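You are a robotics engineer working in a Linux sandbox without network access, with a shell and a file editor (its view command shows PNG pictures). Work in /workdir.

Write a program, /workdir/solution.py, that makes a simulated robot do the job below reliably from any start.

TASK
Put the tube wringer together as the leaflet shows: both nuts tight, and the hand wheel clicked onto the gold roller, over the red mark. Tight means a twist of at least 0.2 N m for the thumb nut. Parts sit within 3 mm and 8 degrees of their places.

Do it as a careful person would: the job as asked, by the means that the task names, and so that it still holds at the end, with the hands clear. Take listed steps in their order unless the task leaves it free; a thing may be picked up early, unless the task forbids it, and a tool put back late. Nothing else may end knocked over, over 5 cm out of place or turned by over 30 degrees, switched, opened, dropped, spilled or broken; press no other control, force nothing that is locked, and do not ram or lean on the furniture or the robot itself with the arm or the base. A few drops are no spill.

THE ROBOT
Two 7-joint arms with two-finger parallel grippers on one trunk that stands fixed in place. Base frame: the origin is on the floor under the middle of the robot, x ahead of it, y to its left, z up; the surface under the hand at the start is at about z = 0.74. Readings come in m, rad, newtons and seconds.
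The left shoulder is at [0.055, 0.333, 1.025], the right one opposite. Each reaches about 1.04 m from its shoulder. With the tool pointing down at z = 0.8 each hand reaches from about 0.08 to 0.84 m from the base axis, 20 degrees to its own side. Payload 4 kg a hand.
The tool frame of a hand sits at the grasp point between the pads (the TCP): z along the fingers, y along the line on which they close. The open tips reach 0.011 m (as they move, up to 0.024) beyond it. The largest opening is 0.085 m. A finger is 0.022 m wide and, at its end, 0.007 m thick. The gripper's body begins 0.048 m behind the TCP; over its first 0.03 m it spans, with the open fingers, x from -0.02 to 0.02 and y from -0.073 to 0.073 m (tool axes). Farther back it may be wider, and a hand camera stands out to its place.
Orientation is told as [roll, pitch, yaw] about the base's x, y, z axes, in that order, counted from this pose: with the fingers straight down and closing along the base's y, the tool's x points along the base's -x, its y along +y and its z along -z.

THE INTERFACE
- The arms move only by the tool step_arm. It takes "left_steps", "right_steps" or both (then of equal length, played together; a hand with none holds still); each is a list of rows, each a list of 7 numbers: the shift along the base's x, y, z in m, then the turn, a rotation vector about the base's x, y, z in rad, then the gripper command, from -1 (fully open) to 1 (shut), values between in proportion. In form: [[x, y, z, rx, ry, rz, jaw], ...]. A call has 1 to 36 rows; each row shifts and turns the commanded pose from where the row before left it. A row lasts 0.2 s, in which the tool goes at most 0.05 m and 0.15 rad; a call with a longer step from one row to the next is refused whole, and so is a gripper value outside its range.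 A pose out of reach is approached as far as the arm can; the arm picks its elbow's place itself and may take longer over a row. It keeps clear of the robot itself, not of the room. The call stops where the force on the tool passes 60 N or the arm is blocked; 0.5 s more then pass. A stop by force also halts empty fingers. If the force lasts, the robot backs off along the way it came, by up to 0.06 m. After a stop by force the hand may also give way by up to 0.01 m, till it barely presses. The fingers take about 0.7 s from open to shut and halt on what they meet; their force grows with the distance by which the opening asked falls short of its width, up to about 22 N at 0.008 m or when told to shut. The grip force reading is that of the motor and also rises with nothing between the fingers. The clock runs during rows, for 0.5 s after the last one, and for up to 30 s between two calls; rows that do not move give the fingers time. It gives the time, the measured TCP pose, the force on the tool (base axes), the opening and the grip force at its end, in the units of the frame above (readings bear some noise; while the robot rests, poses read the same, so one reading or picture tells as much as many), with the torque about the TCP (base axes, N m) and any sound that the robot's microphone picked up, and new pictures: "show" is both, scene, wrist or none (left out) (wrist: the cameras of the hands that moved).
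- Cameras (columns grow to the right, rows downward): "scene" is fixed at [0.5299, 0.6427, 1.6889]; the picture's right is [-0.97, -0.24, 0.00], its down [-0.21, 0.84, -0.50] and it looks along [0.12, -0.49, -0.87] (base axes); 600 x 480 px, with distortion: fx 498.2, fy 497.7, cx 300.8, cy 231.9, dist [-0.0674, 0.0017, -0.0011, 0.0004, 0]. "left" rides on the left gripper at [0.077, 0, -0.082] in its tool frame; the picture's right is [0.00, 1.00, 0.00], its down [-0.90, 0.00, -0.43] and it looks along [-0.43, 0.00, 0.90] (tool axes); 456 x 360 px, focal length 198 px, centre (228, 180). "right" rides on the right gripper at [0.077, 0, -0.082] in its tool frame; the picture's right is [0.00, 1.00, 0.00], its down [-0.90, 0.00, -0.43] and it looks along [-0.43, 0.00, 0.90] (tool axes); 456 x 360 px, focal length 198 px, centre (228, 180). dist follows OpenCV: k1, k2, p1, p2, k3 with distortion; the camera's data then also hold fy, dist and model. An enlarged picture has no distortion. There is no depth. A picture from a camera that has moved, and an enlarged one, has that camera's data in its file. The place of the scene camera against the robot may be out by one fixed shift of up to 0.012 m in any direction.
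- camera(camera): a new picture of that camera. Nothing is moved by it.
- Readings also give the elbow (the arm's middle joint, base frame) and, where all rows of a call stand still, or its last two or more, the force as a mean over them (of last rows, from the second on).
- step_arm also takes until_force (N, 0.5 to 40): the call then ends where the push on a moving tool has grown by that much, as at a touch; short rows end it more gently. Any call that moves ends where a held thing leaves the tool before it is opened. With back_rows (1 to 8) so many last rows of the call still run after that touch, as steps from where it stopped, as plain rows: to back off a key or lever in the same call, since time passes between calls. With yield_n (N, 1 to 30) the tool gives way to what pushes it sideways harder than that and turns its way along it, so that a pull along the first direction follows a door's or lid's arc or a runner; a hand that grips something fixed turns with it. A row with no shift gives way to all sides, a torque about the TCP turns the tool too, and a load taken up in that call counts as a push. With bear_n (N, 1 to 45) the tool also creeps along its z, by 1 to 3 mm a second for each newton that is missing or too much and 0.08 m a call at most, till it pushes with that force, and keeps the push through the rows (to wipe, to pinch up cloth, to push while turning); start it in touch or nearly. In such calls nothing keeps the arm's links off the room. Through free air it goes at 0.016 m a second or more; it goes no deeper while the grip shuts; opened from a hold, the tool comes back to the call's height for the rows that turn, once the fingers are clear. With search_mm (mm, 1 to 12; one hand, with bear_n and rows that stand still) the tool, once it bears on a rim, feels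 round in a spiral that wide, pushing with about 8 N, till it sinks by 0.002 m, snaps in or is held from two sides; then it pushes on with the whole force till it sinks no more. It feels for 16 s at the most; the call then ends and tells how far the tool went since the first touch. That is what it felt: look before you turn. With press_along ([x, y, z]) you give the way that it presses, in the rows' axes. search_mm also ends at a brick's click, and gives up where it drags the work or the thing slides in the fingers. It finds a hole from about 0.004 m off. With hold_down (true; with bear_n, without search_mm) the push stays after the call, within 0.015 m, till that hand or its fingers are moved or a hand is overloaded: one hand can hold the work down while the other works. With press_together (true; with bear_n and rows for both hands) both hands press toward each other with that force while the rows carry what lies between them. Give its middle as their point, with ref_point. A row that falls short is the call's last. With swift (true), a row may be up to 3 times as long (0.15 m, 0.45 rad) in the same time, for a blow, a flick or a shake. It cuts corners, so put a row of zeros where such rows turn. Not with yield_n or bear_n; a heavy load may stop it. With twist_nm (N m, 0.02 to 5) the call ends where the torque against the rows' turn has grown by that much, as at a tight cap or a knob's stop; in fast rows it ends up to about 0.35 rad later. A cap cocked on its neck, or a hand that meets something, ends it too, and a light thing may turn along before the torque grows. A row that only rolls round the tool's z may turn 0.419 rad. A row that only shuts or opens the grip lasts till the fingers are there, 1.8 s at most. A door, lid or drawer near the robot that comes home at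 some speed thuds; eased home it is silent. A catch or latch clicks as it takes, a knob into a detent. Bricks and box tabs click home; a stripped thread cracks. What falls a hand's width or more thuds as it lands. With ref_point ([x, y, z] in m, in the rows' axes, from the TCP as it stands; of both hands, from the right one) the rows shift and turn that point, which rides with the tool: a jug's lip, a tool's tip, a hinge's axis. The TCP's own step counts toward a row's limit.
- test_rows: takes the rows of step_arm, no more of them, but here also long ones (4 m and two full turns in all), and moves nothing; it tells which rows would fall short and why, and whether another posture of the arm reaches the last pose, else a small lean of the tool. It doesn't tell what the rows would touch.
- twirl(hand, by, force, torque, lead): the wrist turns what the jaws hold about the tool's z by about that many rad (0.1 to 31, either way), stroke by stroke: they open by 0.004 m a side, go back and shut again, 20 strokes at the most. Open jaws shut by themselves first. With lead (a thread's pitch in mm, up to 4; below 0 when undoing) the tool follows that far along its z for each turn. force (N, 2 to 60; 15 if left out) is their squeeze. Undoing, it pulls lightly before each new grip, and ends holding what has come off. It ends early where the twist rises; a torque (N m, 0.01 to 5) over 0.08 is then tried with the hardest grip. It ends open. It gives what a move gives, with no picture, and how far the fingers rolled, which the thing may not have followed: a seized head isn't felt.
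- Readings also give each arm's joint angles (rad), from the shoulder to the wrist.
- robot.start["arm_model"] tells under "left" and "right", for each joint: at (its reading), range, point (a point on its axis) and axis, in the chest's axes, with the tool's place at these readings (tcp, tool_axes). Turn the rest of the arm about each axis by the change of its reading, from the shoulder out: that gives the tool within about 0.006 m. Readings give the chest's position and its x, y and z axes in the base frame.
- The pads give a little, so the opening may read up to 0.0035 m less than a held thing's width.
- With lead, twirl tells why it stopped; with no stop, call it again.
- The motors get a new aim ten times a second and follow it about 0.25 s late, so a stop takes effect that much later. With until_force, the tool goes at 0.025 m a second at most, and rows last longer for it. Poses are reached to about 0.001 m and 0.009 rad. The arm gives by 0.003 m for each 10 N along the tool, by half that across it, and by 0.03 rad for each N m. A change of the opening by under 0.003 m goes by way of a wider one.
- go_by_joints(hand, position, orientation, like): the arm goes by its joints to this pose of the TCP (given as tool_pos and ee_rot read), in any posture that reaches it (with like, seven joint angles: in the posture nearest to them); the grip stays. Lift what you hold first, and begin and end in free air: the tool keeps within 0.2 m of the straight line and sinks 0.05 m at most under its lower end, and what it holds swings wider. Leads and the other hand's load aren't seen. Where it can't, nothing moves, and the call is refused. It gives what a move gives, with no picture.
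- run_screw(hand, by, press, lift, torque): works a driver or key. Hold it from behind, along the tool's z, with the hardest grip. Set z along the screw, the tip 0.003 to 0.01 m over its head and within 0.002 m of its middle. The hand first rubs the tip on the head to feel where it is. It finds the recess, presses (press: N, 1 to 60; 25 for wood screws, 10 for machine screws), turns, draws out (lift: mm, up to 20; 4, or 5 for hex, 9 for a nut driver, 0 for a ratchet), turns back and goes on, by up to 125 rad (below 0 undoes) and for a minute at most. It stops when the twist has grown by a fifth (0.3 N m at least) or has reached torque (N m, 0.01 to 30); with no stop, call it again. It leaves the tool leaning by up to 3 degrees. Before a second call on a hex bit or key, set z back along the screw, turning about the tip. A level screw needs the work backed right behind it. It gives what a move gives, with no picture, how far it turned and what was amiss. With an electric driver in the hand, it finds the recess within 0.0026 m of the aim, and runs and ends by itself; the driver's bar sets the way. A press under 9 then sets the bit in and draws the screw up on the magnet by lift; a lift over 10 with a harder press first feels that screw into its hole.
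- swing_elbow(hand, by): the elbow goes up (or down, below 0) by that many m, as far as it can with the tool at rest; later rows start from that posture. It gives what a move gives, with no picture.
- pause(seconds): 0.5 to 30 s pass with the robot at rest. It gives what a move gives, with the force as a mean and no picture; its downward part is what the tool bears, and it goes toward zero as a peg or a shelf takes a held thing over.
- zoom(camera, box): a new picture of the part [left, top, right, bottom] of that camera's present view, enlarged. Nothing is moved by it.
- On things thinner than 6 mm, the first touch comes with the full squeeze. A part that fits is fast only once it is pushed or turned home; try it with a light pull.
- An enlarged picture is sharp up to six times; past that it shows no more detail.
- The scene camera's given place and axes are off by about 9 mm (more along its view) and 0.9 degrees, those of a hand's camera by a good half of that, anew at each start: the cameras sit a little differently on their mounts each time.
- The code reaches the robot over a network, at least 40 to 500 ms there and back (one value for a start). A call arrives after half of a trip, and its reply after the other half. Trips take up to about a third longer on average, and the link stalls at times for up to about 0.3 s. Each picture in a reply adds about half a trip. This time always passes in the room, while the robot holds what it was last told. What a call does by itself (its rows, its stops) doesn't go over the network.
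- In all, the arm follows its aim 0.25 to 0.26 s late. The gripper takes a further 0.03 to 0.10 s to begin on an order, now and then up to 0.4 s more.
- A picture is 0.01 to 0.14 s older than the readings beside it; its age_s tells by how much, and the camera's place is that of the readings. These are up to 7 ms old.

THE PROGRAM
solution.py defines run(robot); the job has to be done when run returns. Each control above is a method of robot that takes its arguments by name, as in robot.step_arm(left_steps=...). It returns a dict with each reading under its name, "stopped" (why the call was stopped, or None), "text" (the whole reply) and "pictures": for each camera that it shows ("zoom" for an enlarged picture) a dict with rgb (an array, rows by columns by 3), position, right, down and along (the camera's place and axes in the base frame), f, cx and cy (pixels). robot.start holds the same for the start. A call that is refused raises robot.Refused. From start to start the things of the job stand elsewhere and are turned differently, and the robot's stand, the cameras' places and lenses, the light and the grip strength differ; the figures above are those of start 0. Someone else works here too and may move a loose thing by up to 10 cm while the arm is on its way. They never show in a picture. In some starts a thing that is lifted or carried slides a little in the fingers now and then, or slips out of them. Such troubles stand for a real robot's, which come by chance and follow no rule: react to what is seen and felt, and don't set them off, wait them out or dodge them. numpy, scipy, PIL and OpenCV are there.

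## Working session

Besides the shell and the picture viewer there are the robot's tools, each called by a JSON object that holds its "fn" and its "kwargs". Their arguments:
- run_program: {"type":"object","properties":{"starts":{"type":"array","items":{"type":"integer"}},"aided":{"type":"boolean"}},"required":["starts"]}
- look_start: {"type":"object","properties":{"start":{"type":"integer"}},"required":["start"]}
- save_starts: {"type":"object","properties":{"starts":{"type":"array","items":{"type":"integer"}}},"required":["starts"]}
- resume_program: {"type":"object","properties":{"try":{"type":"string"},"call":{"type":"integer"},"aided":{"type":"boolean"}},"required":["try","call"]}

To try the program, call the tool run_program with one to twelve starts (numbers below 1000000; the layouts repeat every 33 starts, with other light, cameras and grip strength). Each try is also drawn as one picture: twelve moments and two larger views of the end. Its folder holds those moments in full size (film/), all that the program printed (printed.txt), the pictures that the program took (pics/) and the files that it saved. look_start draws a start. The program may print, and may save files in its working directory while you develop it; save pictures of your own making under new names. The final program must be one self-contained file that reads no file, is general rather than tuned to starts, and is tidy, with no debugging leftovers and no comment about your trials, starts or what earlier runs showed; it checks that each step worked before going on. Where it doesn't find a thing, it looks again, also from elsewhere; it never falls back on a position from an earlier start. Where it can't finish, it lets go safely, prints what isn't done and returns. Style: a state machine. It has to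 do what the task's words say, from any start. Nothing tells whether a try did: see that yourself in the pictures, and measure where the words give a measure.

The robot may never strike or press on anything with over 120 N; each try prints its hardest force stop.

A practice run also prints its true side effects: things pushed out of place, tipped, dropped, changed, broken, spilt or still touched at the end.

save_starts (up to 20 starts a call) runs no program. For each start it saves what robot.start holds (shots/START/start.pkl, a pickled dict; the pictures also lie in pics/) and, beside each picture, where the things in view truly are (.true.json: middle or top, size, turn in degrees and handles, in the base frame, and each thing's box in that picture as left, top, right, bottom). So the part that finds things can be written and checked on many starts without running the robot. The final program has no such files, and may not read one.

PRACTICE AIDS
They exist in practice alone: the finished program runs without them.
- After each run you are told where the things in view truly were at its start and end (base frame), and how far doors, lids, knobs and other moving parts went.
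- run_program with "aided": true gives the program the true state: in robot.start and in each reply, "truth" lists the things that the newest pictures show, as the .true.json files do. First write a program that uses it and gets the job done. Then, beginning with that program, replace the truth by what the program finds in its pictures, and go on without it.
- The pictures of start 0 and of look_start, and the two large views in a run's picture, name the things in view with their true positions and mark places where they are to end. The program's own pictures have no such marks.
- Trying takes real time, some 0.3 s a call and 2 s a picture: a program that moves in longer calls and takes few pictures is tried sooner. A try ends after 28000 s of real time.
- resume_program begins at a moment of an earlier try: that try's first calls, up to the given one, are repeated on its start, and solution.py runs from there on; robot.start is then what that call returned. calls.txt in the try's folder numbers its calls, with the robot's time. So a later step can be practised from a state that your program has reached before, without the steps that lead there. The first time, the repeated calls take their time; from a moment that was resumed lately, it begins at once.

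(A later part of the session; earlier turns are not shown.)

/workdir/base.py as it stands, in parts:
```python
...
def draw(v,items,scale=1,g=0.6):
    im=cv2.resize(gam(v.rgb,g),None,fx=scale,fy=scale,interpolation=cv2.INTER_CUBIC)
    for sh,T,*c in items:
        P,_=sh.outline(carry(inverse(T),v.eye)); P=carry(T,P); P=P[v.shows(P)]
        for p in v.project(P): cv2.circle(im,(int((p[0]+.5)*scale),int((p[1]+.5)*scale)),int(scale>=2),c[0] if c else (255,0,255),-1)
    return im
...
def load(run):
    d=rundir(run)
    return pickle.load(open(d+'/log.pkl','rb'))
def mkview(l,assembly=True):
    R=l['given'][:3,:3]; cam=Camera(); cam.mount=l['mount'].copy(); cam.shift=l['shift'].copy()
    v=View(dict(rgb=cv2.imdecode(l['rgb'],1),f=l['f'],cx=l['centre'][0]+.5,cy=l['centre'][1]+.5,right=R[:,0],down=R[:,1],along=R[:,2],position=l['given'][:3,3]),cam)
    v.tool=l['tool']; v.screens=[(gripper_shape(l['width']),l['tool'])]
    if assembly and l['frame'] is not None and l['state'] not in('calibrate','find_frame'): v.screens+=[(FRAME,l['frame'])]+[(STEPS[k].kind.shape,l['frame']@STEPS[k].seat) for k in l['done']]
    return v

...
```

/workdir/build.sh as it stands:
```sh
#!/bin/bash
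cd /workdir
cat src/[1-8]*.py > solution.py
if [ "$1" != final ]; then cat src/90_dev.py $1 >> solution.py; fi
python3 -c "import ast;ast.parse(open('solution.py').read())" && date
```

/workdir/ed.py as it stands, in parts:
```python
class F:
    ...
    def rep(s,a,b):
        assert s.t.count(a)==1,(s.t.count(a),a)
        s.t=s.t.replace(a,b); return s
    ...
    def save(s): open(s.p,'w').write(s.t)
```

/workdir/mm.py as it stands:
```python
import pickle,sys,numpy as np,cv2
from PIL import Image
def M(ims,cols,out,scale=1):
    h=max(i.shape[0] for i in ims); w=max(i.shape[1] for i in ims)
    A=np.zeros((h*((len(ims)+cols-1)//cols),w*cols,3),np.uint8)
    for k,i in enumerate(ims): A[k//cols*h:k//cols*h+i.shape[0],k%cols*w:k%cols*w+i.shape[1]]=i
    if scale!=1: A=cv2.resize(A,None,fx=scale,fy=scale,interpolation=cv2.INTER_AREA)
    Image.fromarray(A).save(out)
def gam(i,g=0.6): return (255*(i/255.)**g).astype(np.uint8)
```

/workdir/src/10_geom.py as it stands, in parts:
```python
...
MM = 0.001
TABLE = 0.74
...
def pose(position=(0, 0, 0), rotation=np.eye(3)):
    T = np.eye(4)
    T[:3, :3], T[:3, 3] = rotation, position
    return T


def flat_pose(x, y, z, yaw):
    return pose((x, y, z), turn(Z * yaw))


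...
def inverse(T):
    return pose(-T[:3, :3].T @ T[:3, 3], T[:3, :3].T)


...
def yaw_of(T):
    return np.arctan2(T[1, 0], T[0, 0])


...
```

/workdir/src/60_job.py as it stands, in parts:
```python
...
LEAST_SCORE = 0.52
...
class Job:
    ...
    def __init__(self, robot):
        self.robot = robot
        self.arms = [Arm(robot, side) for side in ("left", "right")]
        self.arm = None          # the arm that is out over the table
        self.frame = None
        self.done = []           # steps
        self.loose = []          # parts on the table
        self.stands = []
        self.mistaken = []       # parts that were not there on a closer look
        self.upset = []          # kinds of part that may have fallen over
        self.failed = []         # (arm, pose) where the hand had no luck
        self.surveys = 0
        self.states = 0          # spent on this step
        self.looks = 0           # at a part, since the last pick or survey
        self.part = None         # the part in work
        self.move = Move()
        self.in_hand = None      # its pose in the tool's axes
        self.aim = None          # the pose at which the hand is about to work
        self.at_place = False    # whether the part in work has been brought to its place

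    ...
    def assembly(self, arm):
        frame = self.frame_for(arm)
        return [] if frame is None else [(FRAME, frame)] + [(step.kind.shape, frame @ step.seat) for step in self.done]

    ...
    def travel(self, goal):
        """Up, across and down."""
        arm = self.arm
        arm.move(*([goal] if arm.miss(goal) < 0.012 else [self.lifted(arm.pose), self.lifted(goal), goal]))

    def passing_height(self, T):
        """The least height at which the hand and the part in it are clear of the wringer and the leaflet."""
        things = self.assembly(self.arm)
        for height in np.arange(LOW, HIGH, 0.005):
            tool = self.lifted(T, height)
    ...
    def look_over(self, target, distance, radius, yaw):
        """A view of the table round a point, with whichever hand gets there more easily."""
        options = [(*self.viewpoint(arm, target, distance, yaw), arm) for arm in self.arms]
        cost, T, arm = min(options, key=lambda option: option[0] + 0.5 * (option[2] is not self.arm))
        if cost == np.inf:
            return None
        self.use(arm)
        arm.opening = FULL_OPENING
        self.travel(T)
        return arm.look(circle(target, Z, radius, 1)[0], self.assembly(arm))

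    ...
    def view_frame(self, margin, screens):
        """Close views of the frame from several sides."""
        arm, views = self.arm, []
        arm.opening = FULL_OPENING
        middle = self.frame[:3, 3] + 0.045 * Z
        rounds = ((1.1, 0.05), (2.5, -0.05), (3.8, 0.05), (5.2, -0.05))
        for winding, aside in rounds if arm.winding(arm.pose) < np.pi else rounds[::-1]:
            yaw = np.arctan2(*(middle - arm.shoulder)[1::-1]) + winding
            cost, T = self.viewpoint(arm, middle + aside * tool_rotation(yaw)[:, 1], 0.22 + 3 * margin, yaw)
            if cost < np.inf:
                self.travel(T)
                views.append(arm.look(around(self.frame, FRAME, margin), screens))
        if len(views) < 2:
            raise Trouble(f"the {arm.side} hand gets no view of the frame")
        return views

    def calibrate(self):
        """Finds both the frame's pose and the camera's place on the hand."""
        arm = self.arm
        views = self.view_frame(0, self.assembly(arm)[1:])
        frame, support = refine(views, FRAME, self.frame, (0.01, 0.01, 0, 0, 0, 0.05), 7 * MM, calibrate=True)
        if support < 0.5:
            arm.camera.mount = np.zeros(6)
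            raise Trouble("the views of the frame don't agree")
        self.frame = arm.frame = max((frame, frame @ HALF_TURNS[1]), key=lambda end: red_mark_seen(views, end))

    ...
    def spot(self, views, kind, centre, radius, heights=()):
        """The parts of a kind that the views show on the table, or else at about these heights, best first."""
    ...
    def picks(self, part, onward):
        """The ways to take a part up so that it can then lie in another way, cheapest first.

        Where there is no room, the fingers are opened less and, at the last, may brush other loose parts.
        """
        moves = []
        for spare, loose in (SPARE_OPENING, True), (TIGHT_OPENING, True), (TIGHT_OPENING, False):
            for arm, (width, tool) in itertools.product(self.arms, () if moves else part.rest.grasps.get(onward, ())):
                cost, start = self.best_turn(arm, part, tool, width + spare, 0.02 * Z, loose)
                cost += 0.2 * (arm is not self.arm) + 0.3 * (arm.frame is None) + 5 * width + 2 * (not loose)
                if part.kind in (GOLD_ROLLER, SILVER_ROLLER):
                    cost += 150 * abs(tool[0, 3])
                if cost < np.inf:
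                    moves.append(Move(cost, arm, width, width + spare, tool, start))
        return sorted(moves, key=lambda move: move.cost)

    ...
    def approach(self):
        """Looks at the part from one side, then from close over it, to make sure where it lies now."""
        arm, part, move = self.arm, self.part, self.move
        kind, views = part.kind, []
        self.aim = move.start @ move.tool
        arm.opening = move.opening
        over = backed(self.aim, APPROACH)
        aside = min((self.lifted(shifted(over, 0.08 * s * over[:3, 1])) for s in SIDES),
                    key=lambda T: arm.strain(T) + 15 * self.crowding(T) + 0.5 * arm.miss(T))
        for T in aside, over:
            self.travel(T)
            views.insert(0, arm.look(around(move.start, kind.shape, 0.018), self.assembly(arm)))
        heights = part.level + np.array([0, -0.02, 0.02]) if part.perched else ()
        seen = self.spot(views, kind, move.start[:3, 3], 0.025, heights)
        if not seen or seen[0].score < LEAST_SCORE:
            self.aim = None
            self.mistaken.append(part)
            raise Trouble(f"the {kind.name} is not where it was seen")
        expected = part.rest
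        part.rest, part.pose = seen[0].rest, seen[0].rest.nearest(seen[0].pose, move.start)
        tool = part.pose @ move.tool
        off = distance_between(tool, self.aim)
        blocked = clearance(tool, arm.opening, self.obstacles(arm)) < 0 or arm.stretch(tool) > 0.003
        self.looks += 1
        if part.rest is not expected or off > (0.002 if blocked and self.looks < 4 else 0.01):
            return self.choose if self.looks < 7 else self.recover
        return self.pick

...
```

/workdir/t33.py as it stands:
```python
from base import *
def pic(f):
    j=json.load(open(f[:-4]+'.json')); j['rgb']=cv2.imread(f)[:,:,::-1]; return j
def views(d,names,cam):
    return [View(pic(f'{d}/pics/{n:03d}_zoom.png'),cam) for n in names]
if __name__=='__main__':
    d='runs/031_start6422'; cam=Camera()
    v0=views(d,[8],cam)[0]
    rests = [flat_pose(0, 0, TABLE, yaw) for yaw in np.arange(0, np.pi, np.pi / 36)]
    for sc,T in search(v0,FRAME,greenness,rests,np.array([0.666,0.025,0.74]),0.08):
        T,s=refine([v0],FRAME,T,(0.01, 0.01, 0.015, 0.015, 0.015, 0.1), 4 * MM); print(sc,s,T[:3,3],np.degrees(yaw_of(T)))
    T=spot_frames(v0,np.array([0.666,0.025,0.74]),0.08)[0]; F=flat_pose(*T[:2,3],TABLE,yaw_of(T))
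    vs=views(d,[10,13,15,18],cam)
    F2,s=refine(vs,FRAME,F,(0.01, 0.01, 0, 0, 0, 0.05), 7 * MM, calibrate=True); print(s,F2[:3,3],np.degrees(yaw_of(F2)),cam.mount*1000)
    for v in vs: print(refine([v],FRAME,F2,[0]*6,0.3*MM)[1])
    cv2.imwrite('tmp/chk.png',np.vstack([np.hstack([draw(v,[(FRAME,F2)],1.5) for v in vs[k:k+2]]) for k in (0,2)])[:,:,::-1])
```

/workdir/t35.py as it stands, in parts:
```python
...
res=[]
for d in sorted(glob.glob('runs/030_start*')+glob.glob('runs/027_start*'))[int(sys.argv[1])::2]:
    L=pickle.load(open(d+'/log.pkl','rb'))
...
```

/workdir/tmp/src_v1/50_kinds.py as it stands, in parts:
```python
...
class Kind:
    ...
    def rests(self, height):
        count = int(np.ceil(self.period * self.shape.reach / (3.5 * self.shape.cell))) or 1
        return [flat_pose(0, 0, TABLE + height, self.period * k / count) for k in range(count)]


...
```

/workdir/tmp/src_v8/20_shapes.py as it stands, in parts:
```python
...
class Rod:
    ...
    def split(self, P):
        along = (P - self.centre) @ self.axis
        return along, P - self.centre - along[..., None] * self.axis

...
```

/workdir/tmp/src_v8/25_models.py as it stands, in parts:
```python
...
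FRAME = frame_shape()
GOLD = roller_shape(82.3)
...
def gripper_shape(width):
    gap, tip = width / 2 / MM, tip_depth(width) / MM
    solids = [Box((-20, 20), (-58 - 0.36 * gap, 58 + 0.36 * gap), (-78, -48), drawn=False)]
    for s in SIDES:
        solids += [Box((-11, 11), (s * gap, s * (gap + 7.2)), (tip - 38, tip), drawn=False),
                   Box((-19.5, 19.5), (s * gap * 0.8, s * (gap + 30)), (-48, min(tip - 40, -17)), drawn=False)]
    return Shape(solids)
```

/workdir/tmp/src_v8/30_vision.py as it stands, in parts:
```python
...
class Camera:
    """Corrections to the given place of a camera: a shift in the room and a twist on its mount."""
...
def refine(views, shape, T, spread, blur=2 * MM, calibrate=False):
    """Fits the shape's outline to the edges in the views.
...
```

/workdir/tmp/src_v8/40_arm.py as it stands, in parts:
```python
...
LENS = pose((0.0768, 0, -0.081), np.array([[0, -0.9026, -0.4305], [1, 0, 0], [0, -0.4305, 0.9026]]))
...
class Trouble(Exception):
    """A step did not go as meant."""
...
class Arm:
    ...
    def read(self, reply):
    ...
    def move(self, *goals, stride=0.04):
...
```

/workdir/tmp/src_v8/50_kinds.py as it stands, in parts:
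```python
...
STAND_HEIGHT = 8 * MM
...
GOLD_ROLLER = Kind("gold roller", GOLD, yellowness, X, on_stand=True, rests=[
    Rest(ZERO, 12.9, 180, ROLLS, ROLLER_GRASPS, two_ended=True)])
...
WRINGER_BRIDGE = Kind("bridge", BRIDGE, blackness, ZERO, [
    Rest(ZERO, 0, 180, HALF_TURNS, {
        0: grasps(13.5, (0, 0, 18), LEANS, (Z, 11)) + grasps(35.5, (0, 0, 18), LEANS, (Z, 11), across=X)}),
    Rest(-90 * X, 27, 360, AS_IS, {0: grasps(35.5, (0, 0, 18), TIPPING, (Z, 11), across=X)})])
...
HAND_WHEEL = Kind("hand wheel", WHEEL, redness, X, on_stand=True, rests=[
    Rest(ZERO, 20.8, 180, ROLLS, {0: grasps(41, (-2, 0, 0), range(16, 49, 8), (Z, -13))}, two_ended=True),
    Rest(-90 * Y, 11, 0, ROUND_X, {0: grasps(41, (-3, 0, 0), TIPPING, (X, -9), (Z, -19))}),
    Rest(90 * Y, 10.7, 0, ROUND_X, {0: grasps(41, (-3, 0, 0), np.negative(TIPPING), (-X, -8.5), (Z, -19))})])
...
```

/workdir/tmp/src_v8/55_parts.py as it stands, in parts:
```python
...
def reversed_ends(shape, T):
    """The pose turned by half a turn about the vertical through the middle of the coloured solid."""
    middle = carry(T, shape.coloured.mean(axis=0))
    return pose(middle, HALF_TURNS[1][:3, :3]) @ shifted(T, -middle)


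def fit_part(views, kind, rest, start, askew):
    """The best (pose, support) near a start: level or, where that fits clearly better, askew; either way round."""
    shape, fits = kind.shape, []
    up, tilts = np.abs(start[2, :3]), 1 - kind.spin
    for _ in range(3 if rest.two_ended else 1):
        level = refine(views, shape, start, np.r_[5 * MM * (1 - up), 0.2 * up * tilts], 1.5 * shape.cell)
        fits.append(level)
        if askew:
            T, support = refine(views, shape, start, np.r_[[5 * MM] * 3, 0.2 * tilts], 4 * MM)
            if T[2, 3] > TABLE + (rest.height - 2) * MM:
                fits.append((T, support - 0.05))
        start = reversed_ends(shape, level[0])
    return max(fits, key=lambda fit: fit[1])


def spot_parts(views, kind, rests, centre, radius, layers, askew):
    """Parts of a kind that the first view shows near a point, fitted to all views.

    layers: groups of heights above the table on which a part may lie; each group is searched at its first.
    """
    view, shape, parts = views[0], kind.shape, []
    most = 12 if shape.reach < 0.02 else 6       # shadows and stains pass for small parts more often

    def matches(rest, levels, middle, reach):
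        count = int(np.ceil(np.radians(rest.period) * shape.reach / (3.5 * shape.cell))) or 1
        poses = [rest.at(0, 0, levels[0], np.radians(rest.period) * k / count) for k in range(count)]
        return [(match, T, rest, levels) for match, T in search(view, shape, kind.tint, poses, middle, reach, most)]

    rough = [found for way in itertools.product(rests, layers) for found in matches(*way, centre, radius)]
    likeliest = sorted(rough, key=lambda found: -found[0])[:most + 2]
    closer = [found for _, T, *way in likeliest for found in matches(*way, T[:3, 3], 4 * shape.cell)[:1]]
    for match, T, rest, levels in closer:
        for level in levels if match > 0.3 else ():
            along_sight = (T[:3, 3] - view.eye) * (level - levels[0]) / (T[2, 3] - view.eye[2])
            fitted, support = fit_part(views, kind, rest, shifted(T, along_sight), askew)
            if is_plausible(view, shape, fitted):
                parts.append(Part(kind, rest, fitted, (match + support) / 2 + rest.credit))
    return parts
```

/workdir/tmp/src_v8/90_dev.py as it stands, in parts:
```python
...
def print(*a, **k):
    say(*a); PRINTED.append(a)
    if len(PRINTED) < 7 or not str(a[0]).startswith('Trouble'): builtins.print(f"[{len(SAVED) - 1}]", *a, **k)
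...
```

```bash
cd /workdir; python3 - <<'E'
from ed import F
f=F('60_job.py')
f.rep('''        arm = self.arm
        views = self.view_frame(0, self.assembly(arm)[1:])
        frame, support = refine(views, FRAME, self.frame, (0.01, 0.01, 0, 0, 0, 0.05), 7 * MM, calibrate=True)
        if support < 0.5:
            arm.camera.mount = np.zeros(6)
            raise Trouble("the views of the frame don't agree")
''','''        arm, fits = self.arm, []
        arm.calibrations += 1
        views = self.view_frame(0, self.assembly(arm)[1:])
        for blur in 7 * MM, 14 * MM, 24 * MM, 40 * MM:
            fit = refine(views, FRAME, self.frame, (0.01, 0.01, 0, 0, 0, 0.05), blur, calibrate=True)
            fits.append((*fit, arm.camera.mount))
            arm.camera.mount = np.zeros(6)
        frame, support, mount = max(fits, key=lambda fit: fit[1])
        if support < 0.5:
            raise Trouble("the views of the frame don't agree")
        arm.camera.mount = mount
''')
f.rep('''        cost, T, arm = min(options, key=lambda option: option[0] + 0.5 * (option[2] is not self.arm))
''','''        cost, T, arm = min(options, key=lambda option: option[0] + 0.5 * (option[2] is not self.arm) + option[2].doubt)
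''')
f.rep('''            yaw = np.arctan2(*(middle - arm.shoulder)[1::-1]) + winding
''','''            yaw = np.arctan2(*(middle - arm.shoulder)[1::-1]) + winding + 0.3 * np.sin(2 * arm.misfits)
''')
f.rep('''                cost += 0.2 * (arm is not self.arm) + 0.3 * (arm.frame is None) + 5 * width + 2 * (not loose)
''','''                cost += 0.2 * (arm is not self.arm) + (0.3 + arm.misfits) * (arm.frame is None)
                cost += 5 * width + 2 * (not loose)
''')
f.rep('''        arm.calibrations += 1
''','')
f.rep('''        if support < 0.5:
            raise Trouble("the views''','''        if support < 0.5:
            arm.misfits += 1
            raise Trouble("the views''')
f.rep('''        arm.camera.mount = mount
''','''        arm.camera.mount, arm.misfits = mount, 0
''')
f.rep('''        cost, T, arm = min(options, key=lambda option: option[0] + 0.5 * (option[2] is not self.arm) + option[2].doubt)
''','''        cost, T, arm = min(options, key=lambda way: way[0] + 0.5 * (way[2] is not self.arm) + way[2].misfits)
''')
f.rep('''(0.3 + arm.misfits) * (arm.frame is None)
''','''0.3 * (arm.frame is None) + arm.misfits
''')
f.save()
F('40_arm.py').rep('''        self.frame = None
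''','''        self.frame = None        # the wringer's pose as this hand's camera gives it
        self.misfits = 0         # failed tries to find that pose
''').save()
E
grep -n "misfits" src/*.py; python3 - <<'E'
import glob,cv2,numpy as np
s='031_start32'
C=[l.split() for l in open(f'runs/{s}/calls.txt') if l[0].isdigit()]
out=[];t=0;z=0
fs=sorted(glob.glob(f'runs/{s}/pics/*_zoom.png'))
for c in C:
    dt=float(c[1])-t;t=float(c[1]); n={'step_arm':'s','zoom':'Z','go_by_joints':'PARK','twirl':'T','camera':'C'}[c[3]]
    if n=='Z': n='Z'+fs[z].split('/')[-1][:3]; z+=1
    out.append(n+(f'{dt:.0f}' if n=='s' else ''))
print(' '.join(out[225:560]))
E
```

```text
src/40_arm.py:36:        self.misfits = 0         # failed tries to find that pose
src/60_job.py:151:        cost, T, arm = min(options, key=lambda way: way[0] + 0.5 * (way[2] is not self.arm) + way[2].misfits)
src/60_job.py:193:            yaw = np.arctan2(*(middle - arm.shoulder)[1::-1]) + winding + 0.3 * np.sin(2 * arm.misfits)
src/60_job.py:212:            arm.misfits += 1
src/60_job.py:214:        arm.camera.mount, arm.misfits = mount, 0
src/60_job.py:320:                cost += 0.2 * (arm is not self.arm) + 0.3 * (arm.frame is None) + arm.misfits
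s4 Z266 s2 Z268 s3 s2 s1 s1 s2 s8 s1 s1 s2 PARK s4 Z281 s6 Z283 s7 Z286 s7 Z288 s8 Z290 s7 Z292 PARK s6 Z296 s4 Z298 s4 Z300 s4 Z302 s22 Z304 s10 Z307 s2 Z309 s4 s2 s1 s1 s1 s1 s2 s5 s1 Z319 s1 s4 s1 s2 s1 s1 s3 s1 s5 Z329 s2 Z331 s2 s1 s2 PARK s3 Z338 s7 Z340 s8 Z342 s7 Z344 s8 Z346 s7 Z349 s7 Z351 s4 Z353 s4 Z355 s4 Z357 s24 Z359 s10 Z362 s2 Z364 s3 s2 s2 PARK s4 Z370 s7 Z372 s7 Z374 s8 Z376 s8 Z378 s7 Z381 s8 Z383 s4 Z385 s4 Z387 s4 Z389 s24 Z391 s10 Z394 s2 Z396 s2 s2 s2 PARK s4 Z402 s8 Z404 s8 Z406 s8 Z408 s8 Z410 s7 Z412 s8 Z415 s4 Z417 s4 Z419 s4 Z421 s24 Z423 s4 s1 PARK s2 Z428 s7 Z430 s8 Z433 s8 Z435 s8 Z437 s6 Z439 s7 Z441 s4 Z443 s3 Z445 s4 Z447 s22 Z450 s10 Z452 s2 Z454 s3 s1 s2 PARK s3 Z460 s7 Z462 s7 Z464 s7 Z466 s7 Z468 s7 Z470 s8 Z473 s4 Z475 s4 Z477 s4 Z479 s23 Z481 s4 s1 PARK s2 Z486 s6 Z488 s8 Z490 s8 Z492 s7 Z495 s6 Z497 s8 Z499 s4 Z501 s3 Z503 s4 Z505 s22 Z507 s6 s1 s1 s1 PARK s3 Z514 s7 Z517 s7 Z519 s8 Z521 s7 Z523 s7 Z525 s6 Z527 s4 Z529 s4 Z531 s4 Z533 s22 Z535 s7 Z537 s3 Z540 s3 s1 s2 PARK s3 Z546 s7 Z548 s8 Z550 s7 Z552 s8 Z554 s7 Z556 s8 Z558 s4 Z560 s3 Z562 s4 Z564 s24 Z567 s5 PARK s3 Z571 s2 Z573 s5 PARK s6 Z577 s2 Z579 s9 Z581 s2 Z583 s3 s2 s1 s2 s7 s1 Z590 s1 s1 s1 s4 s1 s1 s1 s1 s3 s1 s6 Z602 s2 Z604 s1 s2 s1 s1 s2 s6 s1 Z613 s1 s1 s1 s1
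```

```bash
cd /workdir; python3 - <<'E'
import glob,cv2,numpy as np
def g(s,n):
    i=cv2.resize(cv2.imread(f'runs/031_start{s}/pics/{n:03d}_zoom.png'),(304,240)); i=(255*(i/255.)**0.7).astype(np.uint8)
    cv2.putText(i,str(n),(4,16),0,0.5,(0,0,255),1); return i
N=[266,268,281,283,286, 288,290,292,296,298, 329,331,338,340,342, 344,346,349,351,353, 362,364,394,396,573]
im=[g(32,n) for n in N]
cv2.imwrite('tmp/chk.png',np.vstack([np.hstack(im[k:k+5]) for k in range(0,25,5)]))
E
```

```text
(no output)
```

View /workdir/tmp/chk.png

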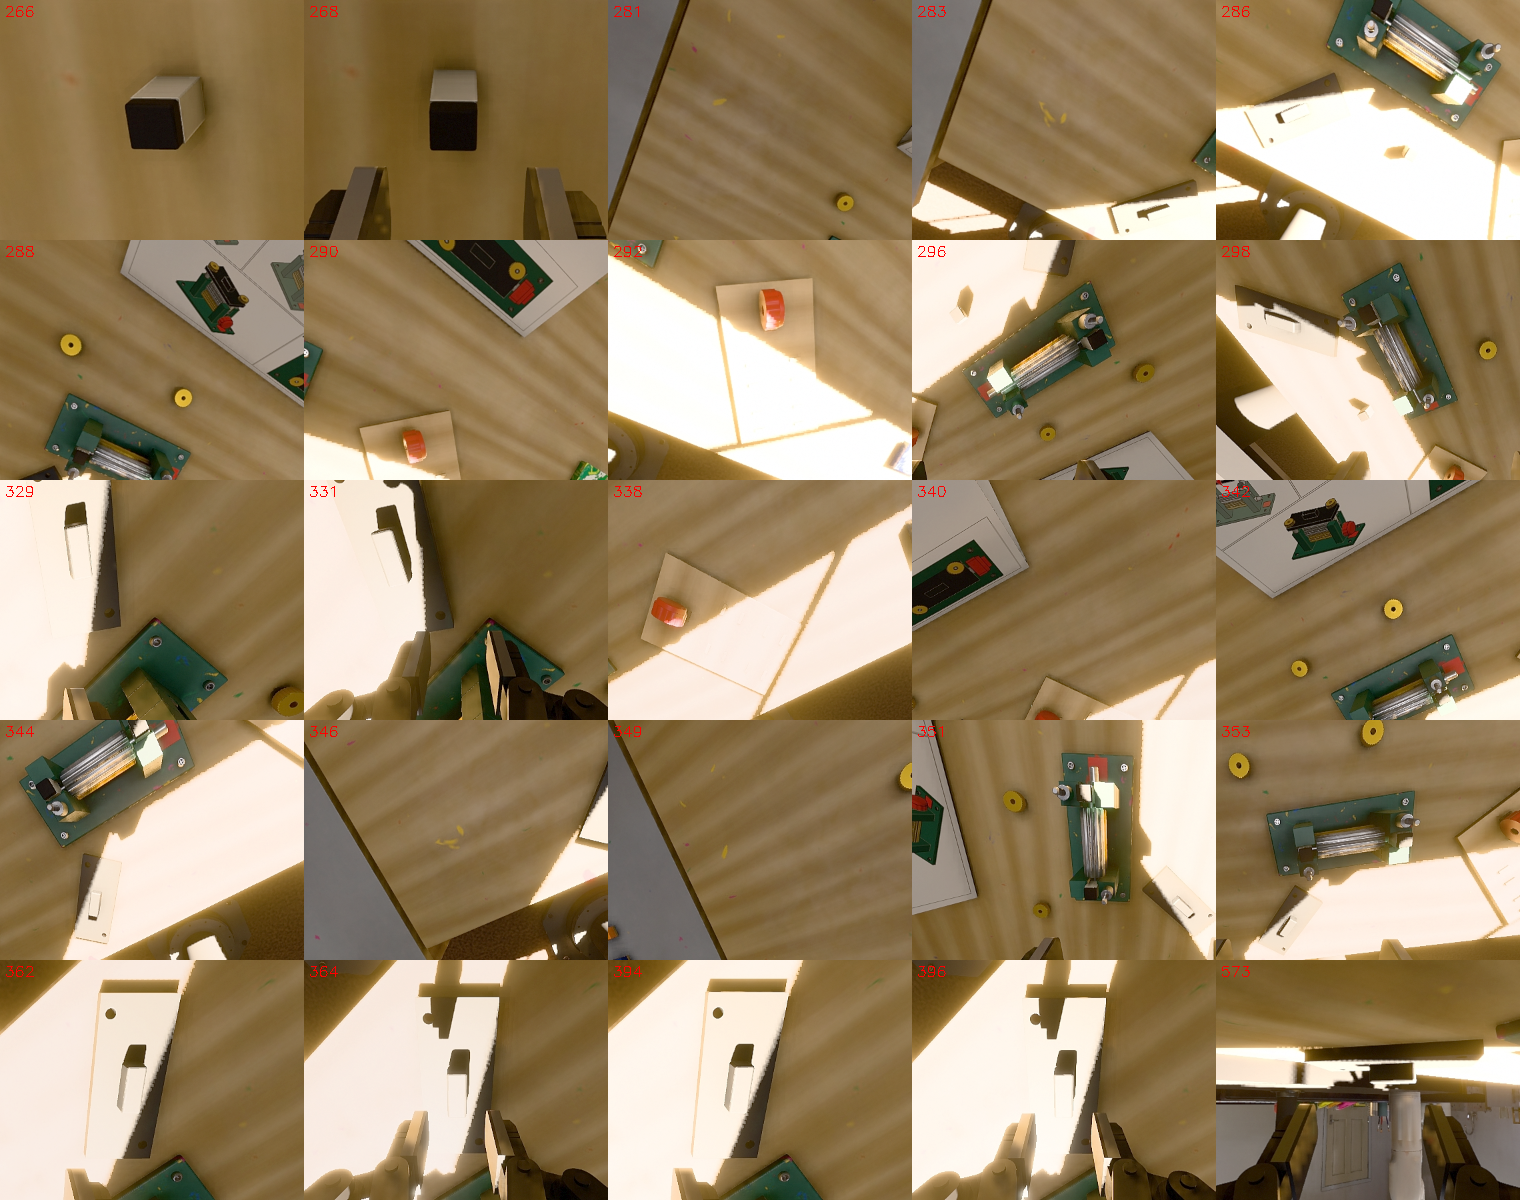

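```bash
cd /workdir; export OMP_NUM_THREADS=1 OPENBLAS_NUM_THREADS=1; cat > t36.py <<'E'
from t33 import *
d='runs/031_start32'; cam=Camera()
vs=views(d,[351,353,355,357],cam)
F,s=refine(vs,FRAME,flat_pose(0.616,-0.025,TABLE,-np.pi/2),(0.01,0.01,0,0,0,0.05),24*MM,calibrate=True); print(s,F[:3,3],cam.mount*1000)
k=WRINGER_BRIDGE
for pair in (329,331),(362,364),(394,396),(452,454),(537,540),(581,583):
    vs=views(d,pair,cam)
    for v in vs: v.screens=[(gripper_shape(0.032),v.given@inverse(LENS)),(FRAME,F)]
    for order in vs[::-1],vs:
        ps=sorted(spot_parts(order,k,k.rests,np.array([0.486,0.075,0.74]),0.025,[(0,STAND_HEIGHT)],True),key=lambda p:-p.score)
        print(pair,'over' if order is not vs else 'side',[(k.rests.index(p.rest),round(p.score,2),np.round(p.pose[:3,3],4).tolist(),round(np.degrees(yaw_of(p.pose)))) for p in ps[:2]])
E
python3 t36.py; python3 - <<'E'
import glob,cv2,numpy as np
fs=sorted(glob.glob('runs/031_start2044/pics/*_zoom.png'))[9:21]
def g(f):
    i=cv2.resize(cv2.imread(f),(380,300)); cv2.putText(i,f.split('/')[-1][:3],(4,16),0,0.5,(0,0,255),1); return i
im=[g(f) for f in fs]
cv2.imwrite('tmp/chk.png',np.vstack([np.hstack(im[k:k+4]) for k in range(0,12,4)]))
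E
```

```text
0.6905391337727158 [ 0.6166 -0.0254  0.74  ] [-0.3117  2.7773  0.5462  6.9349  2.0508 -1.8896]
(329, 331) over [(0, np.float64(0.49), [0.4863, 0.0743, 0.7412], 139), (0, np.float64(0.49), [0.4863, 0.0743, 0.7412], 139)]
(329, 331) side [(0, np.float64(0.42), [0.5199, 0.1041, 0.74], 126), (0, np.float64(0.4), [0.5198, 0.1022, 0.748], 129)]
(362, 364) over [(1, np.float64(0.39), [0.4943, 0.094, 0.775], -53), (1, np.float64(0.37), [0.4969, 0.0935, 0.767], -53)]
(362, 364) side [(0, np.float64(0.71), [0.4868, 0.0743, 0.74], 139), (0, np.float64(0.71), [0.4867, 0.0743, 0.7407], 139)]
(394, 396) over [(1, np.float64(0.4), [0.499, 0.091, 0.767], -52), (1, np.float64(0.4), [0.4924, 0.0952, 0.775], -52)]
(394, 396) side [(0, np.float64(0.69), [0.4869, 0.0743, 0.7411], 139), (0, np.float64(0.69), [0.4869, 0.0743, 0.7411], 139)]
(452, 454) over [(0, np.float64(0.44), [0.5211, 0.1079, 0.7453], 126), (0, np.float64(0.44), [0.5207, 0.1081, 0.7458], 126)]
(452, 454) side [(0, np.float64(0.62), [0.4805, 0.08, 0.74], 139), (0, np.float64(0.6), [0.4804, 0.08, 0.7407], 139)]
(537, 540) over []
(537, 540) side []
(581, 583) over [(0, np.float64(0.64), [0.4867, 0.0737, 0.7409], 139), (0, np.float64(0.64), [0.4867, 0.0737, 0.7409], 139)]
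(581, 583) side [(0, np.float64(0.78), [0.4867, 0.0737, 0.7409], 139), (0, np.float64(0.78), [0.4867, 0.0737, 0.7409], 139)]
```

View /workdir/tmp/chk.png

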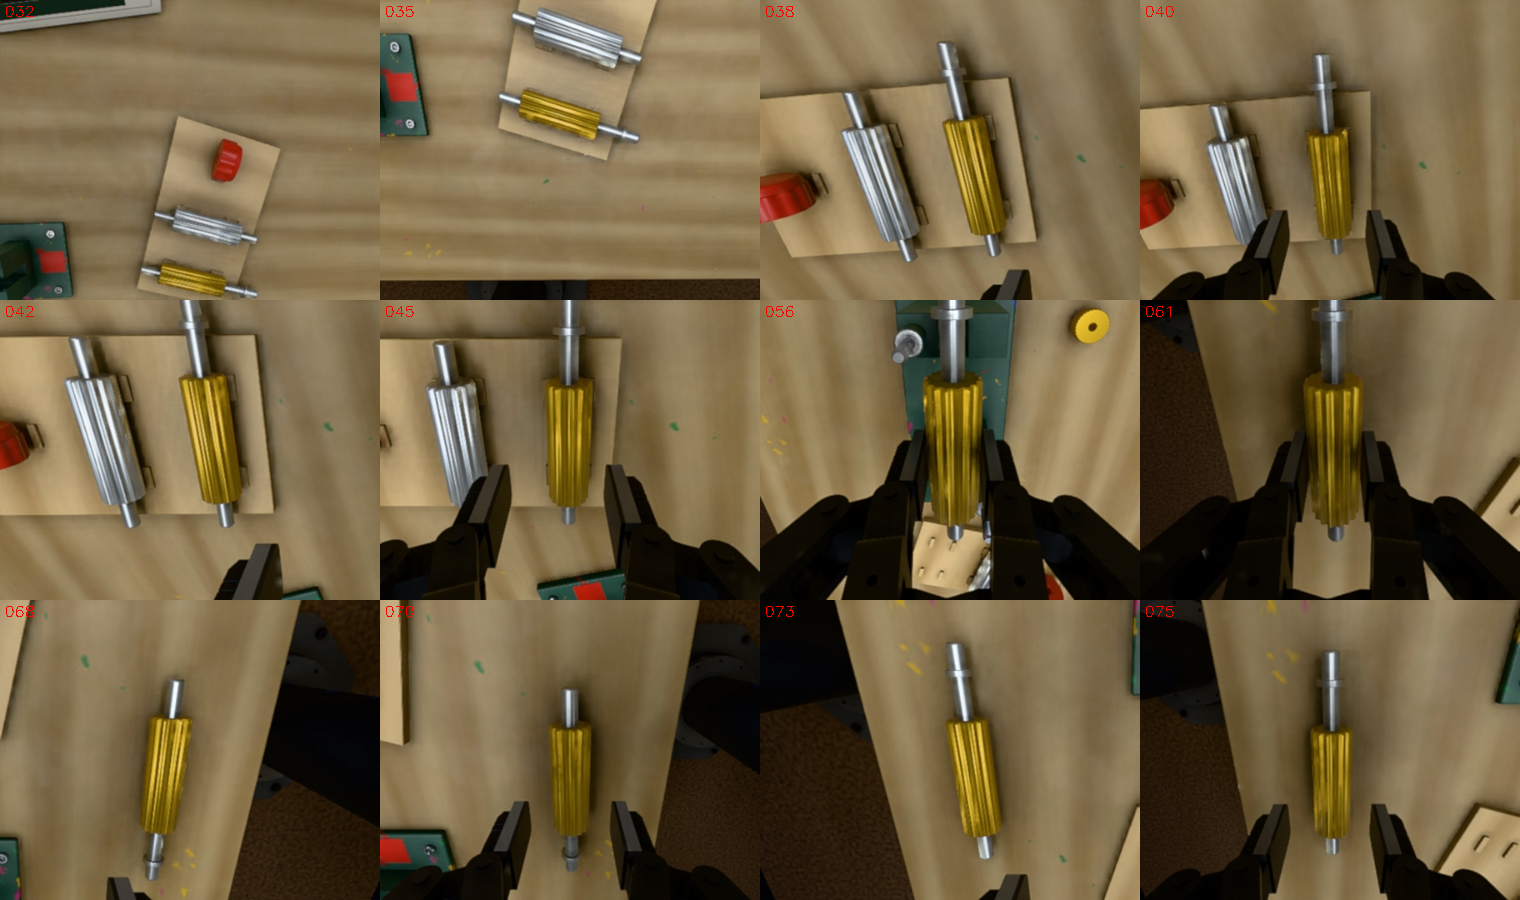

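```bash
cd /workdir; export OMP_NUM_THREADS=1 OPENBLAS_NUM_THREADS=1; ls runs/031_start2044/pics/*_zoom.png | head -12 | sed 's#.*/##' | paste -sd' '; cat > t37.py <<'E'
from t33 import *
d='runs/031_start2044'; cam=Camera()
ns=[int(f.split('/')[-1][:3]) for f in sorted(glob.glob(d+'/pics/*_zoom.png'))]
vs=views(d,ns[1:5],cam)
F,s=refine(vs,FRAME,flat_pose(0.566,0.075,TABLE,-np.pi/2),(0.01,0.01,0,0,0,0.05),24*MM,calibrate=True); print(s,F[:3,3],cam.mount*1000)
k=GOLD_ROLLER
_r=refine
def refine2(*a,**kw):
    T,s=_r(*a,**kw); print('     fit',round(s,3),np.round(T[:3,3],4),round(np.degrees(yaw_of(T)),1)); return T,s
import base; base.refine=refine2
ims=[]
for pair in (35,),(40,38),(45,42):
    vs=views(d,pair,cam)
    for v in vs: v.screens=[(gripper_shape(0.0434),v.given@inverse(LENS)),(FRAME,F)]
    ps=sorted(spot_parts(vs,k,k.rests,np.array([0.54,-0.167,0.74]),0.025,[(STAND_HEIGHT,0)],False),key=lambda p:-p.score)
    print(pair,[(round(float(p.score),2),np.round(p.pose[:3,3],4).tolist(),round(np.degrees(yaw_of(p.pose)))) for p in ps[:3]])
    if len(pair)>1: ims.append(np.hstack([draw(v,[(GOLD,ps[0].pose)],1.5) for v in vs]))
cv2.imwrite('tmp/chk.png',np.vstack(ims)[:,:,::-1])
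E
python3 t37.py
```

```text
007_zoom.png 010_zoom.png 012_zoom.png 015_zoom.png 017_zoom.png 020_zoom.png 023_zoom.png 026_zoom.png 029_zoom.png 032_zoom.png 035_zoom.png 038_zoom.png
0.7465326530470605 [0.5657 0.0743 0.74  ] [ 3.2807 -1.122  -4.9274 -2.3341 -7.2906  3.1553]
     fit 0.497 [ 0.5392 -0.1664  0.7609] 71.4
     fit 0.6 [ 0.5399 -0.1666  0.7609] -110.4
     fit 0.498 [ 0.5392 -0.1664  0.7609] 71.4
     fit 0.473 [ 0.5394 -0.1659  0.7529] 71.5
     fit 0.525 [ 0.54   -0.1661  0.7529] -110.5
     fit 0.474 [ 0.5394 -0.1659  0.7529] 71.5
(35,) [(0.72, [0.5399, -0.1666, 0.7609], -110), (0.68, [0.54, -0.1661, 0.7529], -110)]
     fit 0.579 [ 0.54   -0.1673  0.7609] 73.7
     fit 0.542 [ 0.5391 -0.1669  0.7609] -108.0
     fit 0.58 [ 0.54   -0.1673  0.7609] 73.7
     fit 0.431 [ 0.5395 -0.1657  0.7529] 75.1
     fit 0.456 [ 0.5395 -0.1665  0.7529] -107.8
     fit 0.429 [ 0.5395 -0.1659  0.7529] 75.1
(40, 38) [(0.67, [0.54, -0.1673, 0.7609], 74), (0.61, [0.5395, -0.1665, 0.7529], -108)]
     fit 0.586 [ 0.5397 -0.1673  0.7609] 73.8
     fit 0.523 [ 0.5387 -0.1668  0.7609] -108.0
     fit 0.586 [ 0.5397 -0.1673  0.7609] 73.8
     fit 0.411 [ 0.5387 -0.1668  0.7529] 74.8
     fit 0.48 [ 0.539  -0.1662  0.7529] -105.4
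     fit 0.413 [ 0.5387 -0.1668  0.7529] 74.8
(45, 42) [(0.69, [0.5397, -0.1673, 0.7609], 74), (0.63, [0.539, -0.1662, 0.7529], -105)]
```

```bash
cd /workdir; export OMP_NUM_THREADS=1 OPENBLAS_NUM_THREADS=1; cat >> t37.py <<'E'
vs=views(d,(40,38),cam)
for v in vs: v.screens=[(gripper_shape(0.0434),v.given@inverse(LENS)),(FRAME,F)]
print('---')
ims=[]
for yaw in -106,-108,74:
    T,s=refine2(vs,GOLD,flat_pose(0.540,-0.1664,0.7609,np.radians(yaw)),np.r_[5*MM,5*MM,0,0,0,0.2],3*MM)
    ims.append(np.hstack([draw(v,[(GOLD,T)],2.2,1)[40:720,500:900] for v in vs]))
cv2.imwrite('tmp/chk.png',np.hstack(ims[::2])[:,:,::-1])
E
python3 t37.py | tail -4
```

```text
---
     fit 0.542 [ 0.5391 -0.1669  0.7609] -108.0
     fit 0.543 [ 0.5391 -0.1669  0.7609] -108.0
     fit 0.58 [ 0.54   -0.1672  0.7609] 73.7
```

View /workdir/tmp/chk.png

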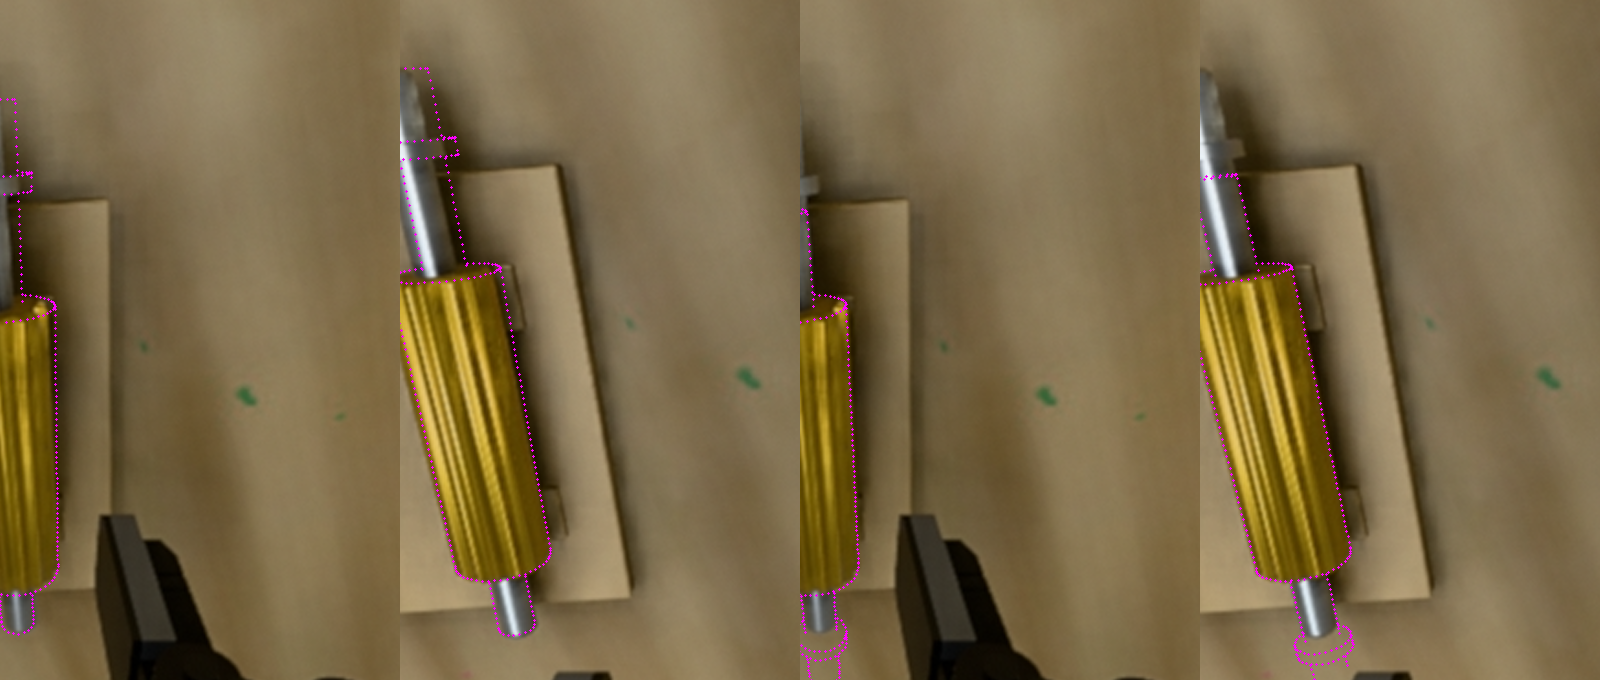

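```bash
cd /workdir; export OMP_NUM_THREADS=1 OPENBLAS_NUM_THREADS=1; python3 - <<'E'
from ed import F
F('55_parts.py').rep('''    for _ in range(3 if rest.two_ended else 1):
        level = refine(views, shape, start, np.r_[5 * MM * (1 - up), 0.2 * up * tilts], 1.5 * shape.cell)
''','''    on_level = np.r_[5 * MM * (1 - up), 0.2 * up * tilts]
    for _ in range(3 if rest.two_ended else 1):
        level = refine(views, shape, start, on_level, 1.5 * shape.cell)
''').rep('''    return max(fits, key=lambda fit: fit[1])
''','''    if rest.two_ended:
        best, _ = max(fits[::2] if askew else fits, key=lambda fit: fit[1])
        fits.append(refine(views, shape, reversed_ends(shape, best), on_level, 0.3 * shape.cell))
    return max(fits, key=lambda fit: fit[1])
''').save()
E
python3 - <<'E'
from ed import F
f=F('55_parts.py')
s=open('/workdir/src/55_parts.py').read()
a=s.index('def fit_part'); b=s.index('def spot_parts')
f.rep(s[a:b],'''def best_fit(fits):
    return max(fits, key=lambda fit: fit[1])


def fit_part(views, kind, rest, start, askew):
    """The best (pose, support) near a start: level or, where that fits clearly better, askew; either way round."""
    shape, level, slanted = kind.shape, [], []
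    up, tilts = np.abs(start[2, :3]), 1 - kind.spin
    on_level = np.r_[5 * MM * (1 - up), 0.2 * up * tilts]
    for _ in range(3 if rest.two_ended else 1):
        level.append(refine(views, shape, start, on_level, 1.5 * shape.cell))
        if askew:
            T, support = refine(views, shape, start, np.r_[[5 * MM] * 3, 0.2 * tilts], 4 * MM)
            if T[2, 3] > TABLE + (rest.height - 2) * MM:
                slanted.append((T, support - 0.05))
        start = reversed_ends(shape, level[-1][0])
    if rest.two_ended:
        level.append(refine(views, shape, reversed_ends(shape, best_fit(level)[0]), on_level, 0.3 * shape.cell))
    return best_fit(level + slanted)


''').save()
F('60_job.py').rep('''max(fits, key=lambda fit: fit[1])''','best_fit(fits)').rep('''        seen = self.spot(views, kind, move.start[:3, 3], 0.025, heights)
        if not seen or seen[0].score < LEAST_SCORE:
            self.aim = None
''','''        for order in views, views[::-1]:         # glare may hide the part in one of them
            seen = self.spot(order, kind, move.start[:3, 3], 0.025, heights)
            if seen and seen[0].score >= LEAST_SCORE:
                break
        else:
            self.aim = None
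''').save()
E
python3 t37.py | grep "^("; cat > t38.py <<'E'
from base import *
import base
new=fit_part
src=open('/workdir/tmp/src_v8/55_parts.py').read(); ns={}; exec(src[src.index('def fit_part'):src.index('def spot_parts')],base.__dict__,ns); old=ns['fit_part']
tot={}
for d in sorted(glob.glob('runs/030_start*')+glob.glob('runs/027_start*')+glob.glob('runs/023_start*')+glob.glob('runs/018_start*'))[int(sys.argv[1])::2]:
    try: L=pickle.load(open(d+'/log.pkl','rb'))
    except Exception: continue
    for k,nd,nm in (GOLD_ROLLER,0,'GOLD'),(HAND_WHEEL,7,'WHEEL'):
        ap=[l for l in L if l['state']=='approach' and len(l['done'])==nd][-2:]
        if len(ap)<2: continue
        vs=[mkview(l) for l in ap[::-1]]
        Tt=max((f for f in ap[1]['fits'] if f[0]==nm),key=lambda f:f[3])[2]
        for name,fn in ('old',old),('new',new):
            base.fit_part=fn
            ps=sorted(spot_parts(vs,k,k.rests[:1],Tt[:3,3],0.025,[(STAND_HEIGHT,0)],False),key=lambda p:-p.score)
            ok=ps[0].pose[:3,0]@Tt[:3,0]>0
            rev=refine(vs,k.shape,reversed_ends(k.shape,ps[0].pose),[.005,.005,0,0,0,.2],0.3*k.shape.cell)[1]; own=refine(vs,k.shape,ps[0].pose,[.005,.005,0,0,0,.2],0.3*k.shape.cell)[1]
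            tot.setdefault((nm,name),[]).append((ok,own-rev))
for key,v in tot.items(): print(key,sum(x[0] for x in v),len(v),'least margins',np.round(sorted(x[1] for x in v)[:4],3))
E
(timeout 400 python3 t38.py 0 > tmp/a.txt 2>&1 &  timeout 400 python3 t38.py 1 > tmp/b.txt 2>&1; wait); cat tmp/a.txt tmp/b.txt
```

```text
(35,) [(0.72, [0.5399, -0.1666, 0.7609], -110), (0.68, [0.54, -0.1661, 0.7529], -110)]
(40, 38) [(0.75, [0.5401, -0.167, 0.7609], -106), (0.61, [0.5395, -0.1665, 0.7529], -108)]
(45, 42) [(0.77, [0.5398, -0.1671, 0.7609], -106), (0.63, [0.539, -0.1662, 0.7529], -105)]
('GOLD', 'old') 21 21 least margins [0.081 0.09  0.095 0.095]
('GOLD', 'new') 21 21 least margins [0.081 0.09  0.095 0.095]
('WHEEL', 'old') 21 21 least margins [0.069 0.081 0.087 0.093]
('WHEEL', 'new') 21 21 least margins [0.069 0.081 0.087 0.093]
('GOLD', 'old') 22 22 least margins [0.067 0.069 0.08  0.094]
('GOLD', 'new') 22 22 least margins [0.067 0.069 0.08  0.094]
('WHEEL', 'old') 22 22 least margins [0.08  0.081 0.083 0.086]
('WHEEL', 'new') 22 22 least margins [0.08  0.081 0.083 0.086]
```

```bash
cd /workdir; cp -r src tmp/src_v9; ./build.sh
```

```text
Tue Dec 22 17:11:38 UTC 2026
```

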